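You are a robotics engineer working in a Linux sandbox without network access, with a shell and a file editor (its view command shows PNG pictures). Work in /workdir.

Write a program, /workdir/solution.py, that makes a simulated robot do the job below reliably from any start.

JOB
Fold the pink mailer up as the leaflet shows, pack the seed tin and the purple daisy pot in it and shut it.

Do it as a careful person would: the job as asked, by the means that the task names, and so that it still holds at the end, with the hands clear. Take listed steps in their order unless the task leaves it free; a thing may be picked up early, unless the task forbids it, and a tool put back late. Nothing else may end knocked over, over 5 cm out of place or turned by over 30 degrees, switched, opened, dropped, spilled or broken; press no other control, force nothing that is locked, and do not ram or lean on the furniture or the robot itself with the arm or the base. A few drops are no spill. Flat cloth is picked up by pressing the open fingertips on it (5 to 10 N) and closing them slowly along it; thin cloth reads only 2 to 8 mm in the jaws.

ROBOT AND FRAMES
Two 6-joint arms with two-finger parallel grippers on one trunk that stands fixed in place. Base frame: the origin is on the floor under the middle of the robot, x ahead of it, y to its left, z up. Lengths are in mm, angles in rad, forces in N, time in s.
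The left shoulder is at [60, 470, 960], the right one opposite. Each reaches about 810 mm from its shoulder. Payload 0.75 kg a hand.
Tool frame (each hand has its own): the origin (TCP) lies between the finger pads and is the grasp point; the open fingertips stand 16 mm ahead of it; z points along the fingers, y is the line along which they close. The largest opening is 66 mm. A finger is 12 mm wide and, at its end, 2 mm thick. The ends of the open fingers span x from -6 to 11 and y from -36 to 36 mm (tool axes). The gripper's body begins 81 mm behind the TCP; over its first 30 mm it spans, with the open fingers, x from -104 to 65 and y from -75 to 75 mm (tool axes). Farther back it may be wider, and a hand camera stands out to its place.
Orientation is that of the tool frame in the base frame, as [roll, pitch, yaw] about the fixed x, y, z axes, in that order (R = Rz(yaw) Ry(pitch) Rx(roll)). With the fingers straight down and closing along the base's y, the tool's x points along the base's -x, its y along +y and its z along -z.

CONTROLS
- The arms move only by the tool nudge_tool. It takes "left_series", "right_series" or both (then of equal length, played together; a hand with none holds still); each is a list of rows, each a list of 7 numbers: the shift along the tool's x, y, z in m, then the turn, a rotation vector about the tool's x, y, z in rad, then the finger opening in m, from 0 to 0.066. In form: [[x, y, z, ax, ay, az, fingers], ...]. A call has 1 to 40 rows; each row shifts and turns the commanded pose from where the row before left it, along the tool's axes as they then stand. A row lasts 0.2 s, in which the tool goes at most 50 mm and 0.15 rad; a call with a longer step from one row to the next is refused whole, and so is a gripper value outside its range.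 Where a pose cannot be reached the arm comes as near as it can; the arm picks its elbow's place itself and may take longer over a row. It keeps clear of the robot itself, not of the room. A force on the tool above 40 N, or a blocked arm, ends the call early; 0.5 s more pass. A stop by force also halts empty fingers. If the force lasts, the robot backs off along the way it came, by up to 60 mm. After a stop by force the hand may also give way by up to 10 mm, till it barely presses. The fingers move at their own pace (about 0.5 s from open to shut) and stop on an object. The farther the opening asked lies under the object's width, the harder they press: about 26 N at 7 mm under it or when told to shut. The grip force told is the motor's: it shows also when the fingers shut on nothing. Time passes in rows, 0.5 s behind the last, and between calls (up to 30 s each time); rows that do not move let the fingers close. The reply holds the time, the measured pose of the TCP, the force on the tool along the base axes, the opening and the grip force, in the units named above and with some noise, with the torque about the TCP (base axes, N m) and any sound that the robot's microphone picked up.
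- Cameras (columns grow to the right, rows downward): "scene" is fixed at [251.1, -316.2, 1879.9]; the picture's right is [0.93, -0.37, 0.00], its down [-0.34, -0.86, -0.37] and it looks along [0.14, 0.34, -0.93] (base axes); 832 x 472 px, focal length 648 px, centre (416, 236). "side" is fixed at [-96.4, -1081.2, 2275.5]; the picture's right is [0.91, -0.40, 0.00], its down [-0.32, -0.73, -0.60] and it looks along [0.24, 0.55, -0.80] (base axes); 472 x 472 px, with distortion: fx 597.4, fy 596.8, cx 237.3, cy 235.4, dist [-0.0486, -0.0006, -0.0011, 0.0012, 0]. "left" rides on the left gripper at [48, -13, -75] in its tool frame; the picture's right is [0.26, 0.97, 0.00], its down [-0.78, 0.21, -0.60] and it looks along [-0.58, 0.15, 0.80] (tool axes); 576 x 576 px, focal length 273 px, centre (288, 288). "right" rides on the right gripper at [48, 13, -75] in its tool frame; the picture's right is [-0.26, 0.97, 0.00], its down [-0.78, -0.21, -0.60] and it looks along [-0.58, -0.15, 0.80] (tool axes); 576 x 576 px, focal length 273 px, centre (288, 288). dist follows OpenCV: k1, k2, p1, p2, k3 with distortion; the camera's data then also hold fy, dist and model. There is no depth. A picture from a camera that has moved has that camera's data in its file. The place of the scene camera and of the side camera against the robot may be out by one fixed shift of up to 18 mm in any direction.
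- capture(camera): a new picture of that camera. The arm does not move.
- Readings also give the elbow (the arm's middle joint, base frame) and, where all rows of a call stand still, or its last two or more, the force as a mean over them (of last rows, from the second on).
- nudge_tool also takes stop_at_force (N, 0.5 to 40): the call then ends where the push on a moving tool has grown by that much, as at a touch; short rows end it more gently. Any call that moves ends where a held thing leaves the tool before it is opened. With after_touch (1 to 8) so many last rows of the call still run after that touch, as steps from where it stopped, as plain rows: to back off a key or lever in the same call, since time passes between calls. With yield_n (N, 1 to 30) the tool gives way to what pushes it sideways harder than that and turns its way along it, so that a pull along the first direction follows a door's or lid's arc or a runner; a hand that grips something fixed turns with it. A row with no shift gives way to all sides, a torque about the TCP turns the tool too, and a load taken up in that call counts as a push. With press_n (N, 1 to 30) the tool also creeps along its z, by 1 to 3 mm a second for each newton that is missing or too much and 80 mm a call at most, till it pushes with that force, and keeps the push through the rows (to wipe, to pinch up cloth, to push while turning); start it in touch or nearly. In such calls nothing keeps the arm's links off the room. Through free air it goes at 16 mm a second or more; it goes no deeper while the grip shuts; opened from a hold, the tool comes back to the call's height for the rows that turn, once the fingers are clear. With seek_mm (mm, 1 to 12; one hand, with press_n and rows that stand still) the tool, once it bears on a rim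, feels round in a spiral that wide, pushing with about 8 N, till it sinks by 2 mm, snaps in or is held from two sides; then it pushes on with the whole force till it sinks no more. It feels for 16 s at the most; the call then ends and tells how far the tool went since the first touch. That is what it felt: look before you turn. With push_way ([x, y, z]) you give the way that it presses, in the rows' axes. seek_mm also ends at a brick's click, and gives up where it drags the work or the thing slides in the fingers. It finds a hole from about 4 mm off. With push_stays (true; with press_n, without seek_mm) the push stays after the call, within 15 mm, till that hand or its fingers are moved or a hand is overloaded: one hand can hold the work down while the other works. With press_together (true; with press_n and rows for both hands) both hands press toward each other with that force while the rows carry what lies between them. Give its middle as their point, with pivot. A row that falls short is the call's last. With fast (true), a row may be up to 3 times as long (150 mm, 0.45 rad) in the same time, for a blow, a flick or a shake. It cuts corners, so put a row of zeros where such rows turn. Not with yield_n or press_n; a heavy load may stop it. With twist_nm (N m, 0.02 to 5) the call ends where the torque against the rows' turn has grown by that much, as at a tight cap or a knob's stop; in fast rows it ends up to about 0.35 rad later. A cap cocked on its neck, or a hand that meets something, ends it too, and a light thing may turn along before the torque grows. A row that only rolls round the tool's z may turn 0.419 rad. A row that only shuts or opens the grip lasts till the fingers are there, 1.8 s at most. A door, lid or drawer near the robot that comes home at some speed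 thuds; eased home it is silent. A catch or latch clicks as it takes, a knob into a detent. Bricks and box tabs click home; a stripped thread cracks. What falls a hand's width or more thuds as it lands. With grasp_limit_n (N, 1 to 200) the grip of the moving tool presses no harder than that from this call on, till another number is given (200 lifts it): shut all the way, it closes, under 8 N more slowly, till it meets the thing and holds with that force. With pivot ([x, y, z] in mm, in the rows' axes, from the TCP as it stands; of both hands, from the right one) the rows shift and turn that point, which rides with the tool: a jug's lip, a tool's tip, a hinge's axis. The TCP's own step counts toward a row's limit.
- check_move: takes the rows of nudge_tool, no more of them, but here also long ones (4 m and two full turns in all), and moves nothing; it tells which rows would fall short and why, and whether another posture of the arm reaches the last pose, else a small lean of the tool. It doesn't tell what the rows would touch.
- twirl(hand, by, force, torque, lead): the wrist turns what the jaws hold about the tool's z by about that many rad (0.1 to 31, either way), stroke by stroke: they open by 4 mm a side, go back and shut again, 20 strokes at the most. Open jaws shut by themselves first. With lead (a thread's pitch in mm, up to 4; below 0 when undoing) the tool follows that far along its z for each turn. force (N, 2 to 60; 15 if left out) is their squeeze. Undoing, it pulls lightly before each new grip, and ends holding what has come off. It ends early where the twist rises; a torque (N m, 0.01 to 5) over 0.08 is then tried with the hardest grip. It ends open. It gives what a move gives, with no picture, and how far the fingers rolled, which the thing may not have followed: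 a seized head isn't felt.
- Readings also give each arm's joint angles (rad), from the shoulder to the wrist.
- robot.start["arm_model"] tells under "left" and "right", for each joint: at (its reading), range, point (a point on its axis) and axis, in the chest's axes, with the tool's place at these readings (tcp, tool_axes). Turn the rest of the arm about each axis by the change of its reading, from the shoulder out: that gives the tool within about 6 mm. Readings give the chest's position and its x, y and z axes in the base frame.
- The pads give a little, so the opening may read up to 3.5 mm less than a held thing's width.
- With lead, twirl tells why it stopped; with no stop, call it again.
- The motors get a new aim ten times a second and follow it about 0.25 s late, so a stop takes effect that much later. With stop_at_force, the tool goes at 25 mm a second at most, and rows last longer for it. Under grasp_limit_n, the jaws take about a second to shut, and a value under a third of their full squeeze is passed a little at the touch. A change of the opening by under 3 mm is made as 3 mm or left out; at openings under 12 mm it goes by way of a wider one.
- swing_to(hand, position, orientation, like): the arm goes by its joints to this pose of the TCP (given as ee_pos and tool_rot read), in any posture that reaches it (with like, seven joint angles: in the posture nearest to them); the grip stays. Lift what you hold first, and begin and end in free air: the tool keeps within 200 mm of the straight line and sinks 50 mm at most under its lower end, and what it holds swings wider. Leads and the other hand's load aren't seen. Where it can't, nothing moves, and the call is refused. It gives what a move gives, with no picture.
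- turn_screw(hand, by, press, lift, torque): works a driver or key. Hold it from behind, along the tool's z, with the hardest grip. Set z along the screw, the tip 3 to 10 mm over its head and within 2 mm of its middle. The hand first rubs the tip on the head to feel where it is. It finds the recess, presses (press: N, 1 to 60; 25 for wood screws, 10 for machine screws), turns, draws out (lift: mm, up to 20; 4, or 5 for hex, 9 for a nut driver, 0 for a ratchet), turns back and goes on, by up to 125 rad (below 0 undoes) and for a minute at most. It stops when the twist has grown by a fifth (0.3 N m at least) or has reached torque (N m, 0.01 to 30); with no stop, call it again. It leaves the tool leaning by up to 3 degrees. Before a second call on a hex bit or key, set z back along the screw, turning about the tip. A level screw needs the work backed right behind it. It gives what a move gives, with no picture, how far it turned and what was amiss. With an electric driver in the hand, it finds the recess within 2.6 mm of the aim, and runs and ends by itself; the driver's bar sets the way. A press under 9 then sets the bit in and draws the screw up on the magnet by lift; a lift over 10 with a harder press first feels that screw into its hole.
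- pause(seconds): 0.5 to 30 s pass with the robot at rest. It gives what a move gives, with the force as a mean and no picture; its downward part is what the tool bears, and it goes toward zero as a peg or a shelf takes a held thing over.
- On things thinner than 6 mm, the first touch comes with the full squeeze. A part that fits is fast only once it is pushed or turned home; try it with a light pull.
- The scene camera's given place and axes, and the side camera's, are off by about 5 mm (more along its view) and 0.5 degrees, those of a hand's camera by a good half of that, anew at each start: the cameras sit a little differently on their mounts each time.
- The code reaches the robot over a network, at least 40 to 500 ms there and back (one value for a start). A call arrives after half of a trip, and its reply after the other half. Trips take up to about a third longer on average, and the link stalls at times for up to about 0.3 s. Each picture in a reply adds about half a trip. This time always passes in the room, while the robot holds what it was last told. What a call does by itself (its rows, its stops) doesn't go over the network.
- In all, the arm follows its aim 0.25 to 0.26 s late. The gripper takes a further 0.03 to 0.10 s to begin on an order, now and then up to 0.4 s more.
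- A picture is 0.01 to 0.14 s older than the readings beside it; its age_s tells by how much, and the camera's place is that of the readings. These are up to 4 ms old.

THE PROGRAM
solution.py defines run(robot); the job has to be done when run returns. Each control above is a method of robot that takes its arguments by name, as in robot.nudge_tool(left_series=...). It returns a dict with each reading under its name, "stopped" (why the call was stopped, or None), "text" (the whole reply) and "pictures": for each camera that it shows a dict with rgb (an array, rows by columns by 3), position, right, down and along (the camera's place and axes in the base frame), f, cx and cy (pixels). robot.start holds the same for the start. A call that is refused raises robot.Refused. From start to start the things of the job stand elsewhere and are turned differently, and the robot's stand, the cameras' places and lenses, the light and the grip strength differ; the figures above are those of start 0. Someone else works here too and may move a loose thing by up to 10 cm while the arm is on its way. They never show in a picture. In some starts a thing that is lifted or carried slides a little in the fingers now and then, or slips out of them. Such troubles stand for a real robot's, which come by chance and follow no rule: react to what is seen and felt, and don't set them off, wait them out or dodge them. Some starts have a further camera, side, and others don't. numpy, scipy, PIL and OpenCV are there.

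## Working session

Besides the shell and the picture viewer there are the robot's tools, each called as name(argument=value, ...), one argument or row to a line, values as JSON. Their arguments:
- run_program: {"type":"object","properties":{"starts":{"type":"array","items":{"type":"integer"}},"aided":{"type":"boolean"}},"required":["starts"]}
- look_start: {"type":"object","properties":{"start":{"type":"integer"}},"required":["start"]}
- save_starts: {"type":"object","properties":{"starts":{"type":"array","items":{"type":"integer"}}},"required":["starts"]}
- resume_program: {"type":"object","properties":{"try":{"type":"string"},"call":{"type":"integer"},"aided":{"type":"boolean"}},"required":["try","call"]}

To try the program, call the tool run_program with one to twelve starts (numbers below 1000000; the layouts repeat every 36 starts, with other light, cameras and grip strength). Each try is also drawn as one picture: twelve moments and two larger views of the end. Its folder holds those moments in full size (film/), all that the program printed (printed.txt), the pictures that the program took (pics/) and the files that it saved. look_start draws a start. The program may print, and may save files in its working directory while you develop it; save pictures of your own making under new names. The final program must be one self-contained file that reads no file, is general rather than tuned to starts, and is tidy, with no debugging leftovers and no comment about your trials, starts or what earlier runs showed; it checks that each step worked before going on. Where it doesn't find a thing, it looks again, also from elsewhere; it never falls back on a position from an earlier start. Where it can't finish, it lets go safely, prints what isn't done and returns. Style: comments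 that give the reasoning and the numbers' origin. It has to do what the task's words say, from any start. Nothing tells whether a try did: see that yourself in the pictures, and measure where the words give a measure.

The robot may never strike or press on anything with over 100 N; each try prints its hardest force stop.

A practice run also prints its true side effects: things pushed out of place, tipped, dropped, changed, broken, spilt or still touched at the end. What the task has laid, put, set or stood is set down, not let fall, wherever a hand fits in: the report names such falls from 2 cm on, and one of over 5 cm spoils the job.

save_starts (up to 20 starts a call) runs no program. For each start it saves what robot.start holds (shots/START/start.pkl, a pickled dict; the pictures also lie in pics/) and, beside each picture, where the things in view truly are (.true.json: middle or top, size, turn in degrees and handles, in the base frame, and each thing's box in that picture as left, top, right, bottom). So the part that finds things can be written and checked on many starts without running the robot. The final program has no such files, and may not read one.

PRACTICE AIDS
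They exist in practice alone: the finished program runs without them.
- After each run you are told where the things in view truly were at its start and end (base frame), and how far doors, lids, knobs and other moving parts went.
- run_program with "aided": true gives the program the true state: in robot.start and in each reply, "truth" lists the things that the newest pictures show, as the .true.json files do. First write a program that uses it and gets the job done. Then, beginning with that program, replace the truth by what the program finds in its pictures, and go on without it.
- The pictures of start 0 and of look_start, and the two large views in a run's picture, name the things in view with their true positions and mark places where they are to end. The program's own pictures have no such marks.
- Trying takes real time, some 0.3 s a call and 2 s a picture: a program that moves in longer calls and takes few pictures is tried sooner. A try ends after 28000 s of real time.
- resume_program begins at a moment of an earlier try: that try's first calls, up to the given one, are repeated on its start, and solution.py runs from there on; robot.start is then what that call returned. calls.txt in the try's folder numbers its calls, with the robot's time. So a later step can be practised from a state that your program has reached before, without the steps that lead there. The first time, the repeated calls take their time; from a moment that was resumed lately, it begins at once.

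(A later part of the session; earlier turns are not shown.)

```bash
cd /workdir; cat src/4_see.py
```

```text
# ---------------------------------------------------------------- seeing

NAMES = list(PANELS)
CREASES = NAMES[1:]
TABLE_COLOUR = vec(118, 140, 163)
CAMERA_ON_HAND = vec(48, -13, -75)
RIM_STEP = 4.0
# The angles at which each kind of crease can come to rest, and how a side wall's three
# creases do so together: flat, lifted, sprung open after its fold, and latched.
SWING = {'front': (0, 103), 'back': (0, 103), 'lid': (-24, 97), 'tuck': (-6, 115), 'outer': (0, 91),
         'ear': (-36, 121), 'wing': (-12, 115)}
SIDE_WALL_SHAPES = ((0, 0, 0), (27, 10, 9), (46, 15, 10), (46, 45, 66), (90, 85, 94))


def rim_points():
    """Points along the rim of every panel, the outward direction there, and the panel."""
    rows = []
    for i, name in enumerate(NAMES):
        a = np.array(PANELS[name][3], float)
        b = np.roll(a, -1, 0)
        way = np.sign((a[:, 0] * b[:, 1] - a[:, 1] * b[:, 0]).sum())
        for p, q in zip(a, b):
            count, d = max(1, int(np.linalg.norm(q - p) / RIM_STEP)), unit(q - p)
            rows += [(*(p + (q - p) * (k + 0.5) / count), 0, way * d[1], -way * d[0], 0, i) for k in range(count)]
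    rows = np.array(rows)
    return rows[:, :3], rows[:, 3:6], rows[:, 6].astype(int)


def panel_map():
    """Which panel lies at each half millimetre of the flat blank."""
    labels = np.full((1280, 1280), -1, np.int16)
    for i, name in enumerate(NAMES):
        cv2.fillPoly(labels, [np.round(np.array(PANELS[name][3]) * 16 + 5116).astype(np.int32)], i, shift=3)
    return labels


def hangs_on(name, crease):
    return name == crease or (name is not None and hangs_on(PANELS[name][0], crease))


RIM, RIM_OUT, RIM_PANEL = rim_points()
CORNERS = np.array([(*corner, face * CARD / 2) for name in NAMES for face in (1, -1) for corner in PANELS[name][3]])
CORNER_PANEL = np.array([i for i, name in enumerate(NAMES) for _ in 2 * PANELS[name][3]])
PANEL_MAP = panel_map()
RIM_IS_CUT = PANEL_MAP[tuple((2 * (RIM + RIM_OUT)[:, 1::-1] + 640).astype(int).T)] < 0
HANGS_ON = np.array([[hangs_on(name, crease) for crease in CREASES] for name in NAMES])


class Shape:
    """The mailer in the base frame. Its state is x, y, heading and the creases' angles, in mm and degrees."""

    def __init__(self, state):
        self.state = state
        self.origin, self.axes = vec(*state[:2], TABLE), yawed(np.radians(state[2]))
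        poses = panel_poses(dict(zip(CREASES, state[3:])))
        self.turns = self.axes @ np.array([poses[name][0] for name in NAMES])
        self.shifts = np.array([poses[name][1] for name in NAMES]) @ self.axes.T + self.origin

    def place(self, points, panels):
        return np.einsum('nij,nj->ni', self.turns[panels], points) + self.shifts[panels]

    def hit(self, place, rays):
        """The panel that each ray from this place meets first, or -1."""
        start = np.einsum('pji,pj->pi', self.turns, place - self.shifts).astype(np.float32)[:, :, None]
        way = self.turns.transpose(0, 2, 1).astype(np.float32) @ rays.T.astype(np.float32)
        far = -start[:, 2] / (way[:, 2] + 1e-9)
        cell = np.clip(2 * (start[:, :2] + far[:, None] * way[:, :2]) + 640, 0, 1279).astype(np.int32)
        far[(far < 0) | (PANEL_MAP[cell[:, 1], cell[:, 0]] != np.arange(len(NAMES))[:, None])] = np.inf
        return np.where(far.min(0) < np.inf, far.argmin(0), -1)

    def rates(self, points, panels):
        """How points on these panels move with each number of the state."""
        pivots = np.array([self.turns[i] @ vec(*PANELS[name][1], 0) + self.shifts[i] for i, name in enumerate(NAMES) if i])
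        axes = np.array([self.turns[i] @ vec(*PANELS[name][2], 0) for i, name in enumerate(NAMES) if i])
        folds = np.cross(axes, points[:, None] - pivots) * HANGS_ON[panels][:, :, None]
        turns = np.concatenate([np.cross(UP, points - self.origin)[:, None], folds], 1)
        return np.concatenate([np.tile(np.eye(3)[:2], (len(points), 1, 1)), np.radians(turns)], 1)


def sample(image, pixels):
    pixels = pixels.astype(np.float32)
    return cv2.remap(image, pixels[..., 0], pixels[..., 1], cv2.INTER_LINEAR, borderValue=0)


class View:
    """A picture, with its camera's pose and how far that may be out (rad, mm)."""

    def __init__(self, picture, axes, place, slack):
        self.axes, self.place, self.slack = axes, place, slack
        self.f, self.centre = picture['f'], vec(picture['cx'], picture['cy']) - 0.5
        rgb = cv2.GaussianBlur(np.asarray(picture['rgb'], np.float32), (0, 0), 0.7)
        bluish = rgb[(rgb[..., 2] > rgb[..., 0] + 15) & (rgb[..., 1] > 70)]
        cast = (np.median(bluish, 0) / TABLE_COLOUR if len(bluish) > 2000 else np.ones(3)).astype(np.float32)
        # The table tells the camera's tint. The test for card bears 3 % of it; the rest is taken out where nothing is clipped.
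        tint = cast / cast[1]
        r, g, b = np.where(rgb > 250, rgb, np.minimum(rgb * tint.clip(0.97, 1.03) / tint, 255)).transpose(2, 0, 1)
        # The card's red exceeds its green by a quarter in full light and by nearly half in shade; glare bleaches it.
        least = np.minimum(r * np.interp(r, [30, 170, 230], [0.3, 0.14, 0.08]), 0.5 * (255 - g)) + 3
        self.card = ((r - g > least) & (g > 0.33 * r) & (r > 25) & (g - b < 0.25 * (r - g))).astype(np.float32)
        self.pink = (r + b) / 2 - g
        self.white = rgb.min(2) > 240       # overexposed, so of no known colour
        self.rgb = rgb / cast
        r, g, b = self.rgb.transpose(2, 0, 1)
        self.table = ((b - r > 0.07 * b + 2) & (g > r) & (g > 40)).astype(np.float32)
        # The room is brown and green. Grey may be a hand in front of the mailer, so it tells nothing.
        self.evidence = self.card - np.maximum(self.table, (g - b > 0.13 * g + 2) & (g > 30)) * (1 - self.card)
        self.shade = np.log(g + 15)

    def project(self, points):
        seen = (points - self.place) @ self.axes
        return self.centre + self.f * seen[..., :2] / np.maximum(seen[..., 2:], 1)

    def rays(self, pixels):
        return np.c_[(pixels - self.centre) / self.f, np.ones(len(pixels))] @ self.axes.T

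    def within(self, points, pixels):
        ahead = (points - self.place) @ self.axes[:, 2] > 30
        return ahead & (pixels > 3).all(-1) & (pixels < vec(*self.card.shape[::-1]) - 4).all(-1)

    def silhouette(self, shape):
        mask = np.zeros(self.card.shape, np.uint8)
        pixels = np.round(self.project(shape.place(CORNERS, CORNER_PANEL)) * 8).clip(-1e5, 1e5).astype(np.int32)
        for outline in np.split(pixels, np.flatnonzero(np.diff(CORNERS[:, 2])) + 1):
            cv2.fillPoly(mask, [outline], 1, shift=3)
        return mask

    def cover(self, shape):
        """The card that this shape would cover, less the background, in pixels."""
        mask = self.silhouette(shape)
        return cv2.mean(self.evidence, mask)[0] * cv2.countNonZero(mask)

    def misfit(self, shape):
        """The share of the shape that is seen as background, or as card that sticks out of it; and the share seen as card."""
        mask = self.silhouette(shape)
        core, around = cv2.erode(mask, np.ones((5, 5))) > 0, cv2.dilate(mask, np.ones((7, 7))) > 0
        patches = cv2.connectedComponents(self.card.astype(np.uint8))[1]
        rays = self.rays(np.argwhere(np.isin(patches, patches[core & (self.card > 0)]) & ~around)[:, ::-1])
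        # The leaflet's drawings are pink too.
        stray = ((self.place[2] - TABLE) * rays[:, 0] < (self.place[0] - LEAFLET) * rays[:, 2]).sum()
        return vec((self.evidence[core] < 0).sum() + stray, self.card[core].sum()) / (core.sum() + 1)

    def edges(self, shape, rims=slice(None)):
        """The rims of the panels' faces that this camera should see: their points, panels, pixels, outward
        directions and lengths in the picture, and the panel seen beyond each (-1 for none)."""
        panels = RIM_PANEL[rims]
        points, turns = shape.place(RIM[rims], panels), shape.turns[panels]
        out, face = np.einsum('nij,nj->ni', turns, RIM_OUT[rims]), turns[:, :, 2]
        middle = self.project(points)
        along = self.project(points + np.cross(face, out)) - middle
        length = np.linalg.norm(along, axis=1, keepdims=True) + 1e-9
        across = along[:, ::-1] * (1, -1) / length
        across *= np.sign(((self.project(points + out) - middle) * across).sum(1, keepdims=True))
        points = points + CARD / 2 * face * np.sign(((self.place - points) * face).sum(1, keepdims=True))
        pixels = self.project(points)
        # A crease that is turned toward the camera shows no sharp rim.
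        sharp = RIM_IS_CUT[rims] | ((out * (self.place - points)).sum(1) < 40)
        shown = sharp & self.within(points, pixels) & (shape.hit(self.place, self.rays(middle - 1.2 * across)) == panels)
        beyond = shape.hit(self.place, self.rays(middle[shown] + 3 * across[shown]))
        return points[shown], panels[shown], pixels[shown], across[shown], length[shown, 0], beyond

    def outline(self, shape, rims):
        """How well those of these rims that lie in front of other card fall on steps in brightness, in pixels."""
        _, panels, pixels, across, length, beyond = self.edges(shape, rims)
        inner = (beyond >= 0) & (np.linalg.norm(shape.turns[panels, :, 2] - shape.turns[beyond, :, 2], axis=1) > 0.4)
        if not inner.any():
            return 0
        line = pixels[inner, None] + across[inner, None] * vec(-3, -1.5, 1.5, 4.5)[:, None]
        shade, on_card = sample(self.shade, line), sample(self.card, line)[:, [0, 3]].min(1)
        return RIM_STEP * length[inner] @ (on_card * (np.minimum(abs(shade[:, 2] - shade[:, 1]) / 0.25, 1) - 0.3))

    def match(self, shape, reach):
        """Rim points that have a step from card to background within `reach` pixels, and where that is."""
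        points, panels, pixels, across, _, beyond = self.edges(shape)
        if not len(points):
            return points, panels, pixels, across
        steps = np.arange(-reach - 3, reach + 4.6, 0.5)
        line = pixels[:, None] + across[:, None] * steps[:, None]
        pink, evidence, steps = sample(self.pink, line), sample(self.evidence, line), steps[6:-9]
        fall = (pink[:, 4:-11] - pink[:, 8:-7]) * (evidence[:, :-15] > 0.5) * (evidence[:, 15:] < -0.5)
        best, rows = np.argmax(fall / (1 + (steps / reach) ** 2), 1), np.arange(len(fall))
        near = np.clip(best[:, None] + np.arange(-3, 4), 0, len(steps) - 1)
        weight = np.maximum(fall[rows[:, None], near], 0) ** 2 + 1e-6
        found = pixels + across * ((weight * steps[near]).sum(1) / weight.sum(1))[:, None]
        good = (beyond < 0) & (fall[rows, best] > 4)
        return points[good], panels[good], found[good], across[good]


def fit(views, state, spread, reaches):
    """Moves the mailer's state and the views' cameras till the rims lie on the pictures'
    edges. `spread` tells how far each number of the state may be out. Returns the new
    state and the number of rim points that then fit to within a pixel."""
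    spread = np.concatenate([spread] + [np.repeat(view.slack, 3) for view in views])
    moved, size, state = np.zeros(len(spread)), len(state), state.copy()
    for reach in reaches:
        shape, rows, misses = Shape(state), [], []
        for i, view in enumerate(views):
            points, panels, found, across = view.match(shape, reach)
            seen = (points - view.place) @ view.axes
            slope = view.f / seen[:, 2:] * np.c_[across, -(across * seen[:, :2]).sum(1) / seen[:, 2]] @ view.axes.T
            row = np.zeros((len(points), len(spread)))
            row[:, :size] = np.einsum('nkj,nj->nk', shape.rates(points, panels), slope)
            row[:, size + 6 * i:size + 6 * i + 6] = np.c_[np.cross(slope, points - view.place), -slope]
            rows.append(row * spread)
            misses.append(((view.project(points) - found) * across).sum(1))
        rows, misses, step = np.vstack(rows), np.concatenate(misses), np.zeros(len(spread))
        for scale in (reach / 2, reach / 4, reach / 6):
            weight = 1 / (1 + ((misses + rows @ step) / max(scale, 0.5)) ** 2) ** 2 / max(scale, 1)
            step = -np.linalg.solve(rows.T @ (rows * weight[:, None]) + np.eye(len(spread)), rows.T @ (weight * misses) + moved)
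        moved += step
        change = step * spread
        state += change[:size]
        for view, own in zip(views, change[size:].reshape(-1, 6)):
            view.axes, view.place = turn(own[:3]) @ view.axes, view.place + own[3:]
    return state, int((abs(misses + rows @ step) < 1).sum())


def climb(score, state, indices, step):
    """Pattern search in these numbers of the state, with steps halved down to 2 mm, or a degree."""
    best = score(state)
    while step >= 2:
        guesses = [state + sign * step / (1 if i < 2 else 2.5) * np.eye(len(state))[i] for i in indices for sign in (1, -1)]
        scores = [score(guess) for guess in guesses]
        if max(scores) > best:
            best, state = max(scores), guesses[np.argmax(scores)]
        else:
            step /= 2
    return state


def measure(views, expected, unsure, moved, locked):
    """The state that best explains the views. The mailer's place and the unsure creases are
    searched for by the area that they cover; then all is fitted to the edges."""
    def cover(state):
        shape = Shape(state)
        return sum(view.cover(shape) for view in views)

    def score(state, i):
        shape, rims = Shape(state), HANGS_ON[RIM_PANEL, i - 3]
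        # Of two states that look alike, the expected one wins.
        return sum(view.cover(shape) + 4 * view.outline(shape, rims) for view in views) - 1.5 * abs(state - expected)[3:].sum()

    def with_values(indices, values):
        guess = state.copy()
        guess[indices] = values
        return guess

    state = expected.copy()
    indices = [3 + i for i, name in enumerate(CREASES) if name in unsure and name not in locked and name.split()[-1] in SWING]
    if moved > 40:
        shifts = np.mgrid[-120:121:30, -120:121:30, -30:31:15].reshape(3, -1).T
        state = max((with_values([0, 1, 2], expected[:3] + shift) for shift in shifts), key=cover)
    for sweep in range(3 if moved > 40 else 2 if indices else 1):
        state = climb(cover, state, (0, 1, 2), 4 if sweep or moved < 10 else 16)
        for i in indices:
            name, guesses = CREASES[i - 3], [state]
            if name.endswith('outer'):
                guesses += [with_values([i, i + 1, i + 2], shape) for shape in SIDE_WALL_SHAPES]
                state = max(guesses, key=lambda guess: score(guess, i))
            if sweep < 1 + (moved > 40):
                guesses = [state] + [with_values(i, angle) for angle in np.arange(*SWING[name.split()[-1]], 6.0)]
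                state = max(guesses, key=lambda guess: score(guess, i))
            state = climb(lambda guess: score(guess, i), state, [i], 8)
    spread = np.r_[5, 5, 2, [0.3 if name in locked else 5 if name in unsure else 2 for name in CREASES]]
    return fit(views, state, spread, (8, 6, 4, 3, 2))[0]


CELL = 4.0
MAP = np.mgrid[60:900:CELL, -520:620:CELL].transpose(1, 2, 0)


def from_above(view, image, height=0.0):
    """What a view shows of a level plane over the table, cell by cell."""
    points = np.dstack([MAP, np.full(MAP.shape[:2], TABLE + height)])
    pixels = view.project(points)
    return sample(image, np.where(view.within(points, pixels)[..., None], pixels, -9))


def search(views, state):
    """Where on the table, at any heading, the flat blank's outline covers most card and
    least table. Returns that state and the share of the outline that was seen as card."""
    evidence = sum(from_above(view, view.card - view.table) for view in views).clip(-1, 1)
    best = (-np.inf, state)
    for heading in range(-180, 180, 3):
        stencil = np.zeros((151, 151), np.float32)
        for _, _, _, outline in PANELS.values():
            corners = np.array(outline) @ yawed(np.radians(heading))[:2, :2].T / CELL + 75
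            cv2.fillPoly(stencil, [np.round(corners[:, ::-1] * 8).astype(np.int32)], 1, shift=3)
        score = cv2.filter2D(evidence, -1, stencil / stencil.sum(), borderType=cv2.BORDER_CONSTANT)
        if score.max() > best[0]:
            best = (score.max(), np.r_[MAP[np.unravel_index(score.argmax(), score.shape)], heading, state[3:]])
    return best[1], best[0]


def thing_colours(view):
    """Where a view shows terracotta, something pale, and the pot's purple."""
    r, g, b = view.rgb.transpose(2, 0, 1)
    return np.array([(r - g > 0.22 * r + 2) & (g - b > 0.02 * r),
                     (g > 70) & (abs(r - g - 0.07 * r) < 0.13 * r) & (b < 1.06 * r) & (b - g < 0.05 * g) | view.white,
                     (b > 1.35 * g + 5) & (r > 1.1 * g) & (b > 0.95 * r)], np.float32)


def find_disc(view, radius, height, hollow, where):
    """Both things show from above as a pale round rim: the pot round its terracotta inside, the tin as a
    full disc. Returns the best such place among the cells `where`, and the share of its rim that is a step in brightness."""
    filling, distance = thing_colours(view)[0 if hollow else 1], CELL * np.hypot(*np.mgrid[-10:11, -10:11])
    inside, around = (cv2.filter2D(from_above(view, filling, height), -1, zone / zone.sum())
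                      for zone in (distance < radius - 6, abs(distance - radius - 9) < 5))
    # At a grazing angle, anything on the far wall can look round.
    steep = np.linalg.norm(MAP - view.place[:2], axis=2) < 1.5 * (view.place[2] - TABLE - height)
    promise = (inside - around) * (inside > 0.5) * steep * where
    ring, best = np.array([(cos(a), sin(a), 0) for a in range(0, 360, 10)]), (None, 0)
    # The rim stands out best from the pink card in green, and from the blue table in red.
    shades = (view.shade, np.log(view.rgb[..., 0] + 15))
    # Flecks and glare on the table are pale too, so several places are tried.
    for _ in range(6):
        if promise.max() < 0.2:
            break
        place = MAP[np.unravel_index(promise.argmax(), promise.shape)]
        promise[np.linalg.norm(MAP - place, axis=2) < 20] = 0
        centres = vec(*place, TABLE + height) + np.mgrid[-12:13, -12:13, :1].reshape(3, -1).T
        radii = (0.55 * radius, radius - 3.5, radius - 1.8, radius + 2.2)
        middle, *rim, outside = (view.project(centres[:, None] + ring * r) for r in radii)
        step = np.max([sample(shade, inner) - sample(shade, outside) for shade in shades for inner in rim], 0)
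        share = np.tanh(step / 0.15).mean(1) * (sample(filling, middle).mean(1) > 0.6)
        if share.max() > best[1]:
            best = (centres[share > share.max() - 0.03, :2].mean(0), share.max())
    return best


def find_lying_pot(view):
    """The place and the heading (from mouth to foot) at which the pot on its side best covers its
    colours, and the share that it covers. It rests on collar and foot, so it slopes by 13 degrees."""
    clay, pale, purple = thing_colours(view)
    seeds = cv2.blur(from_above(view, purple, 25), (7, 7))
    if seeds.max() < 0.1:
        return None, None, 0
    seed = MAP[np.unravel_index(seeds.argmax(), seeds.shape)]
    centres = vec(*seed, TABLE + 18.5) + np.mgrid[-24:25:2, -24:25:2, :1].reshape(3, -1).T
    ring, best = np.array([(cos(a), sin(a), 0) for a in range(0, 360, 20)]), (None, None, 0)
    # Rings on mouth, collar and body (with its pale daisies): how far toward the foot, radius, width, normals, colours.
    rings = [(-18, 6, 8, -UP, clay), (-18, 14, 7, -UP, clay), *[(z, 21, 4.5, ring, pale) for z in (-16, -11)],
             *[(z, 17.3 - z / 7, 6, ring, purple + 0.5 * pale) for z in (-5, 1, 7, 13)]]
    for heading in range(-180, 180, 6):
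        axes, covered, area = pointing(heading, 13), 0, 0
        sight = unit(view.place - centres.mean(0)) @ axes
        for z, radius, width, normals, colours in rings:
            shown = radius * width * np.maximum(normals @ sight, 0) * np.ones(len(ring))
            covered = covered + sample(colours, view.project(centres[:, None] + (radius * ring + z * UP) @ axes.T)) @ shown
            area += shown.sum()
        if covered.max() / area > best[2]:
            best = (centres[covered.argmax(), :2], heading, covered.max() / area)
    return best


def given_pose(picture):
    u, _, vt = np.linalg.svd(np.column_stack([picture['right'], picture['down'], picture['along']]))
    return u @ vt, np.array(picture['position'], float)


def camera_pose(tool, on_tool, mount):
    p, R = tool
    return R @ turn(mount[:3]) @ on_tool[0], p + R @ (on_tool[1] + mount[3:])


class Eyes:
    """The cameras, their calibration, and what they have shown of the mailer."""

    def __init__(self, robot, arms):
        self.robot, self.arms = robot, arms
        self.mount = {hand: np.zeros(6) for hand in SIDE}
        self.scene = None               # the scene camera's pose, once it has been set by the blank
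        self.overview = self.bare = None
        self.angles = dict.fromkeys(CREASES, 0.0)
        self.locked = set()             # creases that a latched side wall holds
        self.views, self.sightings, self.touches = [], [], []

    def state(self):
        axes = self.arms.axes
        return vec(*self.arms.origin[:2], np.degrees(np.arctan2(axes[1, 0], axes[0, 0])), *self.angles.values())

    def believe(self, state):
        self.arms.reframe(vec(*state[:2], TABLE), yawed(np.radians(state[2])))
        self.angles.update(zip(CREASES, state[3:]))

    def shoot(self, camera):
        return self.robot.capture(camera=camera)['pictures'][camera]

    def on_tool(self, hand, picture):
        (axes, place), (p, R) = given_pose(picture), self.arms.arm[hand].measured
        return R.T @ axes, R.T @ (place - p)

    def view(self, camera):
        picture = self.shoot(camera)
        if camera == 'scene':
            return View(picture, *(self.scene or given_pose(picture)), (0.0003, 0.3))
        pose = camera_pose(self.arms.arm[camera].pose(), self.on_tool(camera, picture), self.mount[camera])
        return View(picture, *pose, (0.004, 1.0))

    def look(self, hands, unsure, moved):
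        """Measures the mailer. If it is not as expected, everything about it is searched for. Returns whether it was found."""
        views = self.views = [self.view(camera) for camera in ('scene', *hands)]
        for doubts in ((unsure, moved), (CREASES, 100)):
            state = measure(views, self.state(), *doubts, self.locked)
            wrong, seen = np.array([view.misfit(Shape(state)) for view in views]).T
            if wrong.max() < 0.08 and seen.max() > 0.3:
                self.believe(state)
                return True
        return False

    def find_thing(self, name, views=None):
        """Where a thing stands, if these views, or new ones by the right hand and the scene camera, show it well.
        Flecks and glare on the table reach a share of 0.75. In the box there is nothing else, and less of the rim shows."""
        diameter, height = THINGS[name][:2]
        on_table = cv2.blur(self.bare.astype(np.float32), (33, 33)) > 0.45      # mostly table for 65 mm around
        in_reach = np.linalg.norm(MAP - shoulder(RIGHT)[:2], axis=2) < 810
        for view in views or map(self.view, (RIGHT, 'scene')):
            place, share = find_disc(view, diameter / 2, height, name == POT, on_table & in_reach)
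            if share > 0.84 or share > 0.6 and self.in_box(place):
                return place

    def find_fallen_pot(self):
        """The place and heading of the pot if the right hand sees it lying. Standing, it reaches a share of 0.55."""
        place, heading, share = find_lying_pot(self.view(RIGHT))
        return (place, heading) if share > 0.65 else None

    def in_box(self, place):
        return (abs(self.arms.from_base(vec(*place, TABLE), np.eye(3))[0][:2]) < (45, 65)).all()

    def sight(self, hand):
        """Finds the hand's camera against the flat blank, for the calibration."""
        picture, arm, state = self.shoot(hand), self.arms.arm[hand], self.state()
        on_tool = self.on_tool(hand, picture)
        view = View(picture, *camera_pose(arm.pose(), on_tool, self.mount[hand]), (0.1, 25))
        count = fit([view], state, np.zeros(len(state)), (50, 40, 30, 20, 12, 8, 5, 3, 2, 2))[1]
        if count >= 100:
            self.sightings.append((hand, arm.q, on_tool, self.arms.from_base(view.place, view.axes), view))
            self.calibrate()
        return count >= 100

    def calibrate(self):
        """The joints read some degrees off, and the shoulders and the hands' cameras sit some millimetres off,
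        the same all through a start. These errors and the blank's place are what best explains all sightings and touches."""
        state = self.state()
        spread = np.r_[30, 30, 3, np.tile(np.r_[[0.02] * 3, [0.06] * 3, 4, 3, 1.5, 0.005, 0.005, [0.005] * 3, [2.5] * 3], 2)]

        def parts(change):
            return {hand: (own[:6], seat_of(hand, own[6:11]), own[11:]) for hand, own in zip(SIDE, change[3:].reshape(2, -1))}

        def misses(x):
            change, errors, out = x * spread, parts(x * spread), [x]
            origin, axes = vec(*(state[:2] + change[:2]), TABLE), yawed(np.radians(state[2] + change[2]))
            for hand, q, on_tool, (place, seen), _ in self.sightings:
                offset, seat, mount = errors[hand]
                tool = seated(hand, q + offset, seat)
                R, c = camera_pose(tool, on_tool, mount)
                error, ahead = axes @ seen @ R.T, 90 * tool[1][:, 2]
                out += [(origin + axes @ place + error @ ahead - c - ahead) / 0.7, turn_of(error) / 0.004]
            for hand, q in self.touches:
                p, R = seated(hand, q + errors[hand][0], errors[hand][1])
                out.append([((p + R @ HEEL)[2] - TABLE - ON_CARD) / 0.4])
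            return np.concatenate(out)

        change = least_squares(misses, np.zeros(len(spread)), loss='soft_l1', f_scale=2).x * spread
        for hand, (offset, seat, mount) in parts(change).items():
            self.arms.arm[hand].recalibrate(offset, seat)
            self.mount[hand] = mount
        state[:3] += change[:3]
        scene = self.scene and self.arms.from_base(*self.scene[::-1])
        self.believe(state)
        self.scene = scene and self.arms.to_base(*scene)[::-1]

    def find_blank(self):
        """The scene camera alone places the blank better than the hands' do before their calibration."""
        flat = np.zeros(3 + len(CREASES))
        self.overview = self.view('scene')
        state, share = search([self.overview], flat)
        if share < 0.55:
            state, share = search([self.view(hand) for hand in SIDE], flat)
        if share >= 0.55:
            self.believe(state)
        return share >= 0.55

    def finish_survey(self):
        """Sets the scene camera by the blank and maps where the table is bare."""
        if min(sum(sighting[0] == hand for sighting in self.sightings) for hand in SIDE) < 3:
            raise Trouble('the hands had too few good views of the blank')
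        scene, state = self.view('scene'), self.state()
        scene.slack = (0.01, 12)
        before, after = (search([view], state)[0] for view in (self.overview, scene))
        if np.linalg.norm((after - before)[:3]) > 9:
            raise Trouble('the blank has been moved')
        fit([scene], state, 0 * state, (20, 14, 10, 6, 4, 3, 2, 2))
        self.scene = (scene.axes, scene.place)
        views = [scene]
        for _, _, _, (place, axes), view in self.sightings:
            view.place, view.axes = self.arms.to_base(place, axes)
            views.append(view)
        votes = sum(from_above(view, 2 * view.table + np.minimum(view.evidence, 0)) for view in views)
        self.bare = (votes > 0.5) | (from_above(scene, scene.silhouette(Shape(state)).astype(np.float32)) > 0)

    def room(self, things):
        """For each cell, how far it is to the table's edge or to anything but the mailer and these things."""
        for place in things:
            self.bare |= np.linalg.norm(MAP - place, axis=2) < 32
        solid = cv2.morphologyEx(self.bare.astype(np.uint8), cv2.MORPH_OPEN, np.ones((3, 3)))
        return CELL * cv2.distanceTransform(cv2.morphologyEx(solid, cv2.MORPH_CLOSE, np.ones((5, 5))), cv2.DIST_L2, 5)
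```

```bash
cd /workdir; cat src/5_job.py
```

```text
# ---------------------------------------------------------------- the job

PAD = vec(2.5, 0, 0)            # between the finger pads
# Where the middle of the mailer's floor is brought. Flat, its lid must stay short of the
# leaflet; later, the hands need room between its front wall and the robot's platform.
FLAT_PLACE, WORK_PLACE = vec(315, 30), vec(391, 20)
TIN, POT = 'seed tin', 'purple daisy pot'
# Diameter and height; then the fingertips' height on it, the hand's dip and heading and the
# place in the box. These keep the hand off the walls and the raised lid, and the wings' way free.
THINGS = {TIN: (50, 18, 7, 79, 0, (-5, -19)), POT: (42, 36, 21, 66, 20, (19, 26))}
SIDE_U = 6.0                    # where along a side wall the fingers work
TIGHT = -9                      # the least gap there can be: the balls that stand for hand and card are that much too large


class Unfinished(Exception):
    """A part of the job failed however often it was tried."""


class NoGrasp(Trouble):
    """No grasp of a thing keeps the hand clear of the rest."""


def viewing(hand, point, azimuth, dip, roll, distance):
    """The hand placed so that its camera sees this point beside the fingers."""
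    sight = pointing(azimuth, dip, roll)
    axes = sight @ turn((0, np.radians(20), 0))
    camera = CAMERA_ON_HAND * (1, SIDE[hand], 1)
    return Goal(point - distance * sight[:, 2] + axes @ (TIP - camera), axes, TIP, OPEN)


def wing_grip(hand, back, lid, wing, skew, at, width=None, down=0.0):
    """The jaws across a lid wing, the fingers pointing at its crease and `skew` degrees toward the back wall."""
    Q, t = panel_poses({'back': back, 'lid': lid, hand + ' wing': wing})[hand + ' wing']
    return Goal(Q @ sided(hand, *at, 0) + t, Q @ sided_axes(hand, -90 - skew, 0, -90), PAD, width, -down * UP)


def wall_jaws(hand, dip, lean=0.2):
    """Tool axes for jaws across the side wall, with the big camera housing away from the
    lid, and which finger is then the inner one."""
    fingers, up = sided(hand, lean, -cos(dip), -sin(dip)), sided(hand, 0, -sin(dip), cos(dip))
    axes = axes_of(fingers, up)
    return (axes, 1) if axes[0, 0] > 0 else (axes_of(fingers, -up), -1)


def on_ridge(hand, along, force, width=14):
    """How the upper fingertip bears on a finished side wall. The lower one meets the
    wall's outside first, which keeps the upper one out of the way of the lid's wing."""
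    axes, pad = wall_jaws(hand, 30, 0.1)
    return sided(hand, along, 76.5, 67), axes, force, pad_tip(pad, width), width, sided(hand, 0, 26, 9)


class Job:
    def __init__(self, robot):
        self.arms = Arms(robot)
        self.eyes = Eyes(robot, self.arms)
        self.angles = self.eyes.angles
        self.arms.obstacles = self.obstacles
        self.move, self.travel, self.settle = self.arms.move, self.arms.travel, self.arms.settle
        self.holding = dict.fromkeys(SIDE)      # what each hand holds, how it opens and its way off
        self.things = {}                        # where the things stand that are not packed yet
        self.load = None                        # the thing in the right hand, and the way that it has come
        self.place, self.leeway = None, 1       # where the mailer should lie for the present step
        self.done = set()

    # ------------------------------------------------------------ looking and holding

    def obstacles(self, but=None):
        """The raised card and the things, as balls in the base frame."""
        shape = Shape(self.eyes.state())
        card = np.vstack([COARSE[name] @ Q.T + t for name, Q, t in zip(NAMES, shape.turns, shape.shifts)])
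        return np.vstack([np.c_[card, np.full(len(card), 6.0)][card[:, 2] > TABLE + 8], [(0, 0, 0, 0)],
                          *[(*place, TABLE + THINGS[name][1] / 2, 25) for name, place in self.things.items() if name != but]])

    def on_table(self, place):
        """A place on the table in the mailer's frame."""
        return self.arms.from_base(vec(*place, TABLE), np.eye(3))[0]

    def back_off(self, hand, distance, width=None):
        """Opens the jaws and draws the hand back along its fingers."""
        if width is not None:
            self.move({hand: Goal(width=width, push=(0, 0, 0))}, rest=2)
        p, R = self.arms.aim(hand)
        self.move({hand: Goal(p - distance * R[:, 2], tip=np.zeros(3), push=(0, 0, 0))})

    def release(self, hand):
        if self.holding[hand]:
            (_, width, way_off), self.holding[hand] = self.holding[hand], None
            opening = [Goal(width=width), Goal(), Goal()] if width else []
            self.move({hand: [Goal(push=(0, 0, 0)), *opening, *[Goal(self.arms.aimed_tip(hand) + step) for step in way_off]]})

    def stand_by(self, hand, high=False):
        """The hand waits beside the mailer, with all of it in its camera's view."""
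        point, dip = (vec(20, 0, 120), 20) if high else (vec(0, 0, 30), 35)
        goal = viewing(hand, point, -90 * SIDE[hand] - self.eyes.state()[2], dip, 0, 360)
        if np.linalg.norm(self.arms.aimed_tip(hand) - goal.point) > 20:
            self.travel(hand, goal)
        self.arms.resync(hand)

    def look(self, *unsure, high=False, moved=4, free=False):
        """The hands that hold nothing stand by (with `free`, both), and the mailer is measured. `unsure`
        names the creases that may have changed much, `moved` how far (mm) it may have shifted."""
        hands = [hand for hand in SIDE if free or not self.holding[hand]]
        for hand in hands:
            self.release(hand)
        for hand in hands:
            self.stand_by(hand, high)
        if not self.eyes.look(hands, unsure, moved):
            raise Trouble('the mailer is not in sight, or not in any shape that it should have')
        for name, place in self.things.items():
            seen = self.eyes.find_thing(name, self.eyes.views)
            if seen is not None and 12 < np.linalg.norm(seen - place) < 120:
                self.things[name] = seen

    def look_for(self, name):
        """While no camera shows the thing, the right hand looks down from one place after another.
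        Returns its place, and its heading if it is the pot and lies on its side."""
        last = self.things.get(name, (470, -170))
        for spot in (None, last, (560, -240), (380, -220), (540, -40), self.arms.origin[:2], (330, -80), (480, 160)):
            for dip, roll, distance in ((66, 0, 300), (58, 0, 380), (66, -90, 380)) if spot is not None else ():
                goal = viewing(RIGHT, self.on_table(spot), 50 - self.eyes.state()[2], dip, roll, distance)
                try:
                    if self.arms.gap(goal.point, goal.axes) > 25:
                        self.travel(RIGHT, goal)
                        break
                except Trouble:
                    continue
            place = self.eyes.find_thing(name)
            if place is not None:
                return place, None
            fallen = name == POT and self.eyes.find_fallen_pot()
            if fallen:
                return fallen
        raise Trouble(f'the {name} is not in sight')

    def locate(self, name):
        """Finds a thing. A pot that has slipped and fallen over is stood up, unless it lies in the box."""
        for _ in range(5):
            self.things[name], heading = self.look_for(name)
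            if heading is None or self.packed(name):
                return
            self.stand_pot_up(self.things[name], heading)
        raise Trouble(f'the {name} will not stand')

    def holds(self, hand, what):
        return bool(self.holding[hand]) and self.holding[hand][0] == what

    def let_go(self, *unsure, high=False):
        if any(self.holding.values()):
            self.look(*unsure, high=high, moved=8, free=True)

    def bear_down(self, hand, what, point, axes, force, tip=TIP, width=OPEN, above=(0, 0, 30)):
        self.travel(hand, Goal(point + above, axes, tip, width), [Goal(point)])
        self.move({hand: Goal(point + 6 * UP)}, free=True)
        self.settle(hand, within=1.5)
        self.holding[hand] = (what, None, [6 * UP, vec(*above)])
        self.move({hand: [Goal(point), Goal(push=-force * UP)]}, step=3)

    def press(self, hand, what, point, *how, high=False):
        """Holds the mailer down with the fingertips, and looks where that has left it."""
        if self.holds(hand, what):
            return
        self.let_go(high=high)
        self.bear_down(hand, what, point, *how)
        self.look(high=high)
        if np.linalg.norm((self.arms.tip(hand) - point)[:2]) > 15:
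            raise Trouble('the mailer is not where the hand took hold')

    def hold_side(self, hand):
        """On the flat side wall, clear of the ears' swing. It takes more force, as it acts through a crease."""
        self.press(hand, 'side', sided(hand, -10, 142, 5), sided_axes(hand, -90, 38), 26, HEEL)

    def hold_floor(self, hand):
        """Between the standing walls, the hand leaning away from the lid."""
        self.press(hand, 'floor', sided(hand, -8, 22, 5), pointing(180, 98), 20, TIP, 46, (-12, 0, 85))

    def hold_ridge(self, hand):
        self.press(hand, 'ridge', *on_ridge(hand, -5, 16), high=True)
        if self.arms.tip(hand)[2] < 60:
            raise Trouble('the finger has missed the side wall')

    def hold_front(self, hand, place=None):
        """Pinches the front wall, sets it upright, draws the mailer to a place if one is given, and bears down.
        The hand leans out to make room for the other one, but stands steeply between the lid's wings once these are bent."""
        if self.holds(hand, 'front') and place is None:
            return
        self.let_go('front')
        across, dip = (17, 82) if self.angles['tuck'] > 30 else (40, 65)
        now, upright = (on_panel('front', {'front': a}, -99, across * SIDE[hand]) for a in (self.angles['front'], 89))
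        axes = sided_axes(hand, -90, dip, 180)
        way_off = [-42 * axes[:, 2], -42 * axes[:, 2] - vec(45 if dip > 70 else 4, 0, 0)]
        self.travel(hand, Goal(now + way_off[1], axes, PAD, 50 if self.angles['front'] < 85 else 30), [Goal(upright)])
        self.holding[hand] = ('front', 30 if dip > 70 else 36, way_off)
        self.move({hand: [Goal(now + way_off[0]), Goal(now)]}, free=True)
        self.move({hand: Goal(upright, width=8)}, step=3)
        self.pinch(hand, 'front wall')
        self.angles['front'] = 90
        if place is not None:
            self.arms.reframe(vec(*place, TABLE), np.eye(3))
            self.move({hand: Goal(upright, axes)}, step=5)
        self.move({hand: Goal(push=-16 * UP)})
        self.look('front', moved=10, high=self.angles['tuck'] > 30)

    def pinch(self, hand, what):
        """One layer of card reads about 2 mm in the shut jaws."""
        self.move({hand: Goal(width=0)}, rest=3)
        if not 0.9 < self.arms.arm[hand].opening < 3.5:
            raise Trouble(f'the {what} is not in the jaws')

    def grip(self, hand, what, goal, then, distance=55):
        """Slides the open jaws over a panel along the fingers, and shuts them."""
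        self.travel(hand, Goal(goal.point - distance * goal.axes[:, 2], goal.axes, goal.tip, goal.width), [goal, *then])
        self.move({hand: goal}, free=True)
        self.pinch(hand, what)

    def recover(self):
        """A thing still in the jaws is put back. Both hands let go and draw back, the holding
        one last, and everything is measured anew."""
        if self.load:
            (name, trail), self.load = self.load, None
            with suppress(Trouble):
                self.check_held(name)
                self.move({RIGHT: [*trail[:0:-1], Goal(trail[0].point + 7 * UP, trail[0].axes)]})
                self.set_down(name, trail[0].point, 65 * UP)
        for hand in sorted(SIDE, key=lambda hand: bool(self.holding[hand])):
            at_mailer = any((abs(self.arms.tip(hand)) < room).all() for room in ((240, 230, 60), (240, 140, 240)))
            try:
                if self.holding[hand]:
                    self.release(hand)
                elif at_mailer or self.arms.clearance(hand) < 15:
                    width = min(OPEN, self.arms.arm[hand].opening + 14)
                    self.move({hand: Goal(width=width, push=(0, 0, 0))}, rest=2, grasp_limit_n=200)
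                    self.back_off(hand, 65)
            except Trouble:
                self.move({hand: Goal(self.arms.aimed_tip(hand) + 40 * UP, push=(0, 0, 0))})
        if 'survey' in self.done:
            self.look(*CREASES, moved=100)

    def until(self, what, done, step, *arguments, tries=6):
        """Repeats a step till its result is seen or felt."""
        lost = False
        for attempt in range(tries):
            try:
                if lost:
                    self.recover()
                    lost = False
                if not done():
                    self.clear_the_way()
                    self.put_in_place(1.6 if attempt else 1)
                    step(*arguments)
                if done():
                    return
            except Trouble as trouble:
                print(f'trying again to {what}: {trouble}')
                lost = True
        raise Unfinished(what)

    # ------------------------------------------------------------ getting ready

    def survey(self):
        """Finds the blank, calibrates both arms and the scene camera on it, and maps the table."""
        eyes, arms = self.eyes, self.arms
        eyes.sightings, eyes.touches, eyes.scene = [], [], None
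        for azimuth in (90, 60, 115):
            for hand, s in SIDE.items():
                self.travel(hand, viewing(hand, self.on_table((400, 30 * s)), -azimuth * s - eyes.state()[2], 50, 0, 500))
                arms.resync(hand)
            if eyes.find_blank():
                break
        else:
            raise Trouble('the mailer is not in sight')
        for hand, s in SIDE.items():
            away = Goal(arms.aimed_tip(hand), arms.aim(hand)[1], TIP)
            for azimuth, dip, roll in ((90, 48, 0), (50, 62, -90), (15, 70, 180), (75, 45, 180), (100, 55, -90), (70, 62, 0)):
                # Where the blank lies far from this arm, the hand looks at it from nearer its shoulder.
                for nearer in (0, 80, 160):
                    point = vec(50, 0, 0) + nearer * arms.axes.T @ unit((shoulder(hand) - arms.origin) * (1, 1, 0))
                    goal = viewing(hand, point, -azimuth * s - eyes.state()[2], dip, roll * s, 330)
                    try:
                        if arms.gap(goal.point, goal.axes) > 25:
                            self.travel(hand, goal)
                            eyes.sight(hand)
                            break
                    except Trouble:
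                        continue
            self.travel(hand, away)
        eyes.finish_survey()
        # A camera cannot tell how far ahead of it the fingertips are, so each hand also touches the blank.
        for hand in SIDE:
            spot, axes = self.flat_spot(hand)
< truncated lines 292-715 >
... the lid back a little, out of the way of the hand that packs."""
        self.swing_lid((90, -8, -3), (90, -22, -3), (90, -34, -3), (89, -20, -3), (89, -8, -3))
        self.done.add('lean')

    def fold_side(self, hand):
        """Stands the outer wall up and rolls the inner wall over the ears, down into its slots."""
        holder, s = OTHER[hand], SIDE[hand]
        if not self.side_stands(holder):
            self.stand_back()
        self.eyes.locked.update(name for name in CREASES if name.endswith('ear'))
        self.hold_front(holder)
        chain = [f'{hand} {part}' for part in ('outer', 'top', 'inner')]

        def under(a):
            """The shut fingers under the flap's end, which they raise to this angle."""
            axes, pad = wall_jaws(hand, 38)
            slant, depth = max(a, 60), np.interp(a, [60, 88], [34, 50])
            return Goal(sided(hand, SIDE_U, 83.4 + 135.5 * cos(a) - depth * cos(slant) + 3 * sin(slant),
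                              1.4 + 135.5 * sin(a) - depth * sin(slant) - 3 * cos(slant)),
                        axes @ yawed(-s * np.radians(np.interp(a, [24, 88], [102, 80]))), pad_tip(pad, 0), 0)

        def on_inner(outer, top, inner, along, dip, off=2.0, clear=0, roll=0):
            """One finger on the inner wall; the other, once the jaws open, stands `clear` of the upright outer wall."""
            axes, pad = wall_jaws(hand, dip)
            point = on_panel(chain[2], dict(zip(chain, (outer, top, inner))), SIDE_U, (155.1 + along) * s, -off)
            width = 0 if roll else (85.3 + clear - s * point[1]) / sin(dip)
            return Goal(point, axes @ yawed(-s * np.radians(roll)), pad_tip(pad, width), width)

        def on_outer(a, off=2.0):
            """A wall that has sprung open again: one finger behind its ridge, the other over the inner wall."""
            (axes, pad), width = wall_jaws(hand, np.interp(a, [60, 89], [68, 72])), np.interp(a, [70, 89], [OPEN, 52])
            point = on_panel(chain[0], {chain[0]: a}, SIDE_U, 148.2 * s, -off) + 14 * axes[:, 2]
            return Goal(point, axes, pad_tip(-pad, width), width)

        over = [on_inner(*x) for x in ((91, 15, 8, 13, 44, 4.5, 0, 70), (91, 35, 8, 13, 56, 4.5, 0, 45),
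                                       (91, 55, 8, 13, 68, 3.5, 0, 20), (91, 70, 8, 14, 74, 3, 10),
                                       (91, 82, 10, 16, 76, 2.4, 12), (91, 80, 30, 22, 82, 2.4, 11))]
        down = [on_inner(*x) for x in ((91, 80, 50, 33, 88, 2, 6), (90, 82, 58, 46, 90, 2, 1), (90, 84, 64, 58, 90))]
        # The finger rises as it pushes the inner wall home, which eases the tabs over the floor.
        home = [on_inner(90, *x, 90, 1.4) for x in ((82, 78, 57), (76, 91, 54), (68, 105, 51), (64, 117, 48))]
        outer, top, inner = (self.angles[name] for name in chain)
        if top + inner > 60:
            first, way = on_outer(outer, 7), [on_outer(a) for a in np.linspace(outer, 89, 5)]
            self.travel(hand, Goal(first.point - 50 * first.axes[:, 2], first.axes, first.tip, first.width), way + down + home)
            self.move({hand: [first, *way]}, step=8)
        else:
            way = [under(a) for a in (24, 30, 36, 44, 52, 60, 68, 76, 82, 88)]
            self.travel(hand, Goal(sided(hand, SIDE_U, 240, 35), way[0].axes, way[0].tip, 0), way + over + down + home)
            self.move({hand: Goal(sided(hand, SIDE_U, 232, 14))}, free=True)
            self.settle(hand)
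            # The holding hand tips the mailer about its far edge, which lifts the flap off the table.
            grip, axes = self.arms.aimed_tip(holder), self.arms.aim(holder)[1]
            edge, tipped = sided(holder, 0, 83.4, 0), turn((s * np.radians(10), 0, 0))
            self.move({holder: Goal(edge + tipped @ (grip - edge), tipped @ axes, push=(0, 0, 0))}, step=6)
            self.move({hand: [Goal(sided(hand, SIDE_U, 203, 14)), way[0]]}, step=8)
            self.move({holder: [Goal(grip, axes), Goal(push=-14 * UP)], hand: way[1:3]}, step=6)
            self.angles.update(zip(chain, (27, 10, 9)))
            self.eyes.look([], chain, 6)
            self.move({hand: way[3:]})
            self.move({hand: over}, step=6)
        self.move({hand: down}, step=6)
        self.arms.clicks = 0
        self.move({hand: home}, step=3)
        for grip in (10, 13, 13):
            if self.arms.clicks < 2:
                # Squeezed home, then lightly pinched, the inner wall is drawn down into its slots by the sliding fingers.
                if grip > 10:
                    self.move({hand: Goal(width=14)}, rest=2)
                    self.move({hand: Goal((*self.arms.tip(hand)[:2], 25))}, step=8)
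                self.move({hand: Goal(width=0, tip=TIP)}, rest=3, grasp_limit_n=200)
                self.move({hand: [Goal(push=-2 * grip * UP), Goal(self.arms.aimed_tip(hand) - 6 * UP)]},
                          step=2, rest=2, grasp_limit_n=grip)
                self.move({hand: Goal(self.arms.tip(hand) - 2 * UP, push=(0, 0, 0))})
        self.move({hand: Goal(width=24, tip=TIP)}, rest=3, grasp_limit_n=200)
        self.back_off(hand, 85)
        if self.arms.clicks >= 2:
            self.done.add(chain[2])
        self.angles.update(zip(chain, SIDE_WALL_SHAPES[-1]))
        self.angles.update({f'{hand} front ear': 90, f'{hand} back ear': 90})
        self.look(*chain, 'back')

    def latch_side(self, hand):
        """A wall that stands but has not clicked rests on its tabs; a push on its ridge sends them home."""
        self.arms.clicks = 0
        for along in (0, 25, -25):
            if not self.arms.clicks:
                self.bear_down(hand, 'ridge', *on_ridge(hand, along, 26))
                self.release(hand)
        self.done.add(hand + ' inner')
        self.look()

    def side_stands(self, hand):
        """Once its tabs are home a wall is upright; the cameras may then still read it as leaning by some degrees."""
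        return self.angles[hand + ' outer'] > (72 if hand + ' inner' in self.done else 82)

    # ------------------------------------------------------------ packing and shutting

    def fetch_out(self, name):
        """Parks a thing that has got too near the box to be packed from there. Where the hand
        does not fit in at all, the box is first drawn aside by more than half the hand's width."""
        try:
            self.park(name, TIGHT)
        except NoGrasp:
            self.hold_front(LEFT, WORK_PLACE + (0, 130))
            self.park(name, TIGHT)
        # A small table may have no better spot. So the box will lie as far off as the arm still
        # reaches into it, and the next grasp may be a tight one.
        self.place = WORK_PLACE + (0, 20)
        self.done.add('fetch ' + name)

    def pack(self, name):
        """The thing is carried round the lid's wing and in over the side wall."""
        _, _, low, dip, heading, place = THINGS[name]
        end, axes = vec(*place, CARD + low), pointing(heading, dip, 180)

        def way_for(point, _):
            return [Goal(point + 46 * UP), Goal((point[0], min(point[1], -235), 46 + low)), Goal((-30, -225, 46 + low), axes),
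                    Goal((-30, -190, 80 + low)), Goal((-30, end[1], 80 + low)), Goal(end + (-8, 0, 76)), Goal(end)]

        self.let_go()
        try:
            self.locate(name)
            if self.packed(name):
                del self.things[name]
                return
            way = self.pick(name, [(dip, 180, 10, -50)], way_for, TIGHT if 'fetch ' + name in self.done else 3)
        except NoGrasp:
            return self.fetch_out(name)
        self.carry(name, way[:2])
        if not self.eyes.look([LEFT], (), 15):
            raise Trouble('the box is not where it was')
        self.carry(name, way[2:-1])
        self.set_down(name, end, vec(-12, 0, 95))
        del self.things[name]
        self.look()

    def bend_tuck(self):
        self.hold_ridge(RIGHT)

        def at(tuck, lid=-6, width=None):
            Q, t = panel_poses({'back': 90, 'lid': lid, 'tuck': tuck})['tuck']
            return Goal(Q @ vec(262, 57, 0) + t, Q @ pointing(-112, 0, -90), PAD, width)

        now = self.angles['tuck']
        way = [at(a) for a in (*np.arange(now, 130, 15), 138, 120, 105, 90, 75)]
        self.grip(LEFT, 'tuck flap', at(now, self.angles['lid'] + self.angles['back'] - 90, 50), way, 45)
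        self.move({LEFT: way})
        self.back_off(LEFT, 55, 36)
        self.angles.update({'tuck': 68, 'lid': -7})
        self.look('tuck', 'lid', high=True)

    def bend_wing(self, hand):
        """The lid gives way to a push, so the wing is first rolled round in loose jaws."""
        self.hold_ridge(OTHER[hand])
        wing = hand + ' wing'

        def at(a, width=None, back=0):
            Q, t = panel_poses({**self.angles, wing: a})[wing]
            fingers = Q @ sided(hand, -sin(14), -cos(14), 0)
            axes = min((axes_of(fingers, k * Q[:, 2]) for k in (1, -1)), key=lambda R: R[2, 0])
            return Goal(Q @ sided(hand, 172, 92, 0) + t - back * fingers, axes, TIP, width)

        now = self.angles[wing]
        way = [at(a) for a in (*np.linspace(now, 106, 9), 93, 80, 66, 53)]
        self.travel(hand, at(now, 40, 60), way)
        self.move({hand: at(now, 40)}, free=True)
        self.move({hand: Goal(width=6)}, rest=2)
        self.move({hand: way})
        self.back_off(hand, 55, 30)
        self.angles[wing] = 45
        self.look(wing, 'lid', high=True)

    def fold_wing(self, hand):
        """This pushes sideways high up, and would tip the box over a finger on its ridge."""
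        self.hold_front(OTHER[hand])
        self.squeeze(hand, hand + ' wing', 155, 33)
        self.look(hand + ' wing', 'lid', high=True)

    def shut_lid(self, hand=RIGHT):
        """The open jaws straddle the corner of lid and tuck. They hold the tuck bent in so far
        that it passes inside the front wall, which takes 108 degrees, and carry the lid down."""
        self.hold_ridge(OTHER[hand])
        s = SIDE[hand]

        def straddle(lid, tuck, along, dip, gap=0, force=0):
            ahead, across = vec(cos(dip), 0, -sin(dip)), vec(sin(dip), 0, cos(dip))
            axes, pad = axes_of(cos(28) * ahead - vec(0, s * sin(28), 0), across), -1
            if axes[1, 0] * s < 0:
                axes, pad = axes @ yawed(np.pi), 1
            angles = {'back': 90, 'lid': lid, 'tuck': tuck}
            point = on_panel('tuck', angles, 223.7 + along, 24 * s, -3)
            top = np.array([on_panel('lid', angles, u, 0, -2.5) for u in range(225, 170, -2)]) - point
            width = min(OPEN, (top[top @ ahead <= max(0, top[0] @ ahead)] @ across).max() + gap)
            return Goal(point, axes, pad_tip(pad, width), width, -force * vec(cos(lid), 0, sin(lid)))

        now, tuck = self.angles['lid'] + self.angles['back'] - 90, self.angles['tuck']
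        way = [straddle(*x) for x in ((now, tuck, 30, 80, 14), (now + 2, 100, 30, 80, 14), (now + 4, 126, 30, 80, 10))]
        way += [straddle(lid, np.interp(lid, [57, 72], [132, 118]), np.interp(lid, [10, 57, 72], [28, 22, 16]),
                         np.interp(lid, [10, 72], [80, 64]), 0, 1.5)
                for lid in (10, 22, 34, 46, 57, 65, 72) if lid > now + 4]
        last = way[-1]
        upper_finger = pad_tip(-np.sign(last.tip[1]), 52)
        press = [Goal(on_panel('lid', {'back': 90, 'lid': lid}, 203, 24 * s, -3), last.axes, upper_finger, 52, -force * UP)
                 for lid, force in ((72, 1), (80, 2), (86, 3), (90, 4), (90, 10))]
        self.travel(hand, Goal(way[0].point + 30 * UP, way[0].axes, way[0].tip, way[0].width), way + press)
        self.settle(hand)
        self.move({hand: way}, step=8)
        self.move({hand: press[0]}, step=5)
        self.release(OTHER[hand])
        self.move({hand: press[1:]}, step=5, rest=2)
        self.move({hand: [Goal(push=(0, 0, 0)), Goal(press[-1].point + 60 * UP)]})
        self.angles.update({'lid': 90, 'tuck': 89})
        self.look('lid', 'tuck', free=True)

    # ------------------------------------------------------------ all of it

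    def plan(self):
        """Each part of the job in the leaflet's order: its name, the test that it is done, and the step that does it."""
        angles, done = self.angles, self.done
        yield 'find the mailer', lambda: 'survey' in done, self.survey
        for name in THINGS:
            yield f'find the {name}', lambda: name in self.things, self.locate, name
        for name in sorted(THINGS, key=lambda name: -self.things[name][0]):
            yield f'move the {name} aside', lambda: self.parked(name), self.park, name, TIGHT
        self.place, self.leeway = FLAT_PLACE, 1.5
        yield 'prise up a lid wing', lambda: angles['left wing'] > 24, self.prise_wing
        yield 'raise the back wall', lambda: angles['back'] > 26, self.raise_back
        self.place, self.leeway = WORK_PLACE, 1
        yield 'bend the front wall', lambda: angles['front'] > 16, self.bend_front
        yield 'fold the back wall', lambda: angles['back'] > 74, self.overfold_back
        yield 'fold the front wall', lambda: angles['front'] > 64, self.overfold_front
        self.leeway = 1.25
        for hand in SIDE:
            for wall in ('back', 'front'):
                ear = f'{hand} {wall} ear'
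                yield f'fold the {ear}', lambda: ear in done and angles[ear] > 80, self.fold_ear, hand, wall
        self.leeway = 1.6
        for hand in SIDE:
            yield f'fold the {hand} side wall', lambda: self.side_stands(hand), self.fold_side, hand
            yield f'latch the {hand} side wall', lambda: hand + ' inner' in done, self.latch_side, hand
            chain = [f'{hand} {part}' for part in ('outer', 'top', 'inner')]
            self.eyes.locked.update(chain)
            angles.update(zip(chain, SIDE_WALL_SHAPES[-1]))
            yield 'lean the lid back', lambda: 'lean' in done, self.lean_lid
        self.eyes.locked.update(('front', 'back'))
        angles.update(front=90, back=90)
        for name in THINGS:
            yield f'pack the {name}', lambda: name not in self.things, self.pack, name
        self.place = WORK_PLACE
        yield 'bend the tuck flap', lambda: angles['tuck'] > 55, self.bend_tuck
        for hand in SIDE:
            yield f'bend the {hand} lid wing', lambda: angles[hand + ' wing'] > 35, self.bend_wing, hand
        for hand in SIDE:
            yield f'fold the {hand} lid wing', lambda: angles[hand + ' wing'] > 84, self.fold_wing, hand
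        yield 'shut the lid', lambda: angles['lid'] + angles['back'] > 176, self.shut_lid


def run(robot):
    job = Job(robot)
    try:
        for part in job.plan():
            job.until(*part)
    except Unfinished as what:
        print(f'Not done: could not {what}, nor do what comes after it.')
        try:
            job.recover()
        except Trouble as trouble:
            print(f'The hands may not be clear: {trouble}')
    else:
        print('The mailer is folded, packed and shut.')
```

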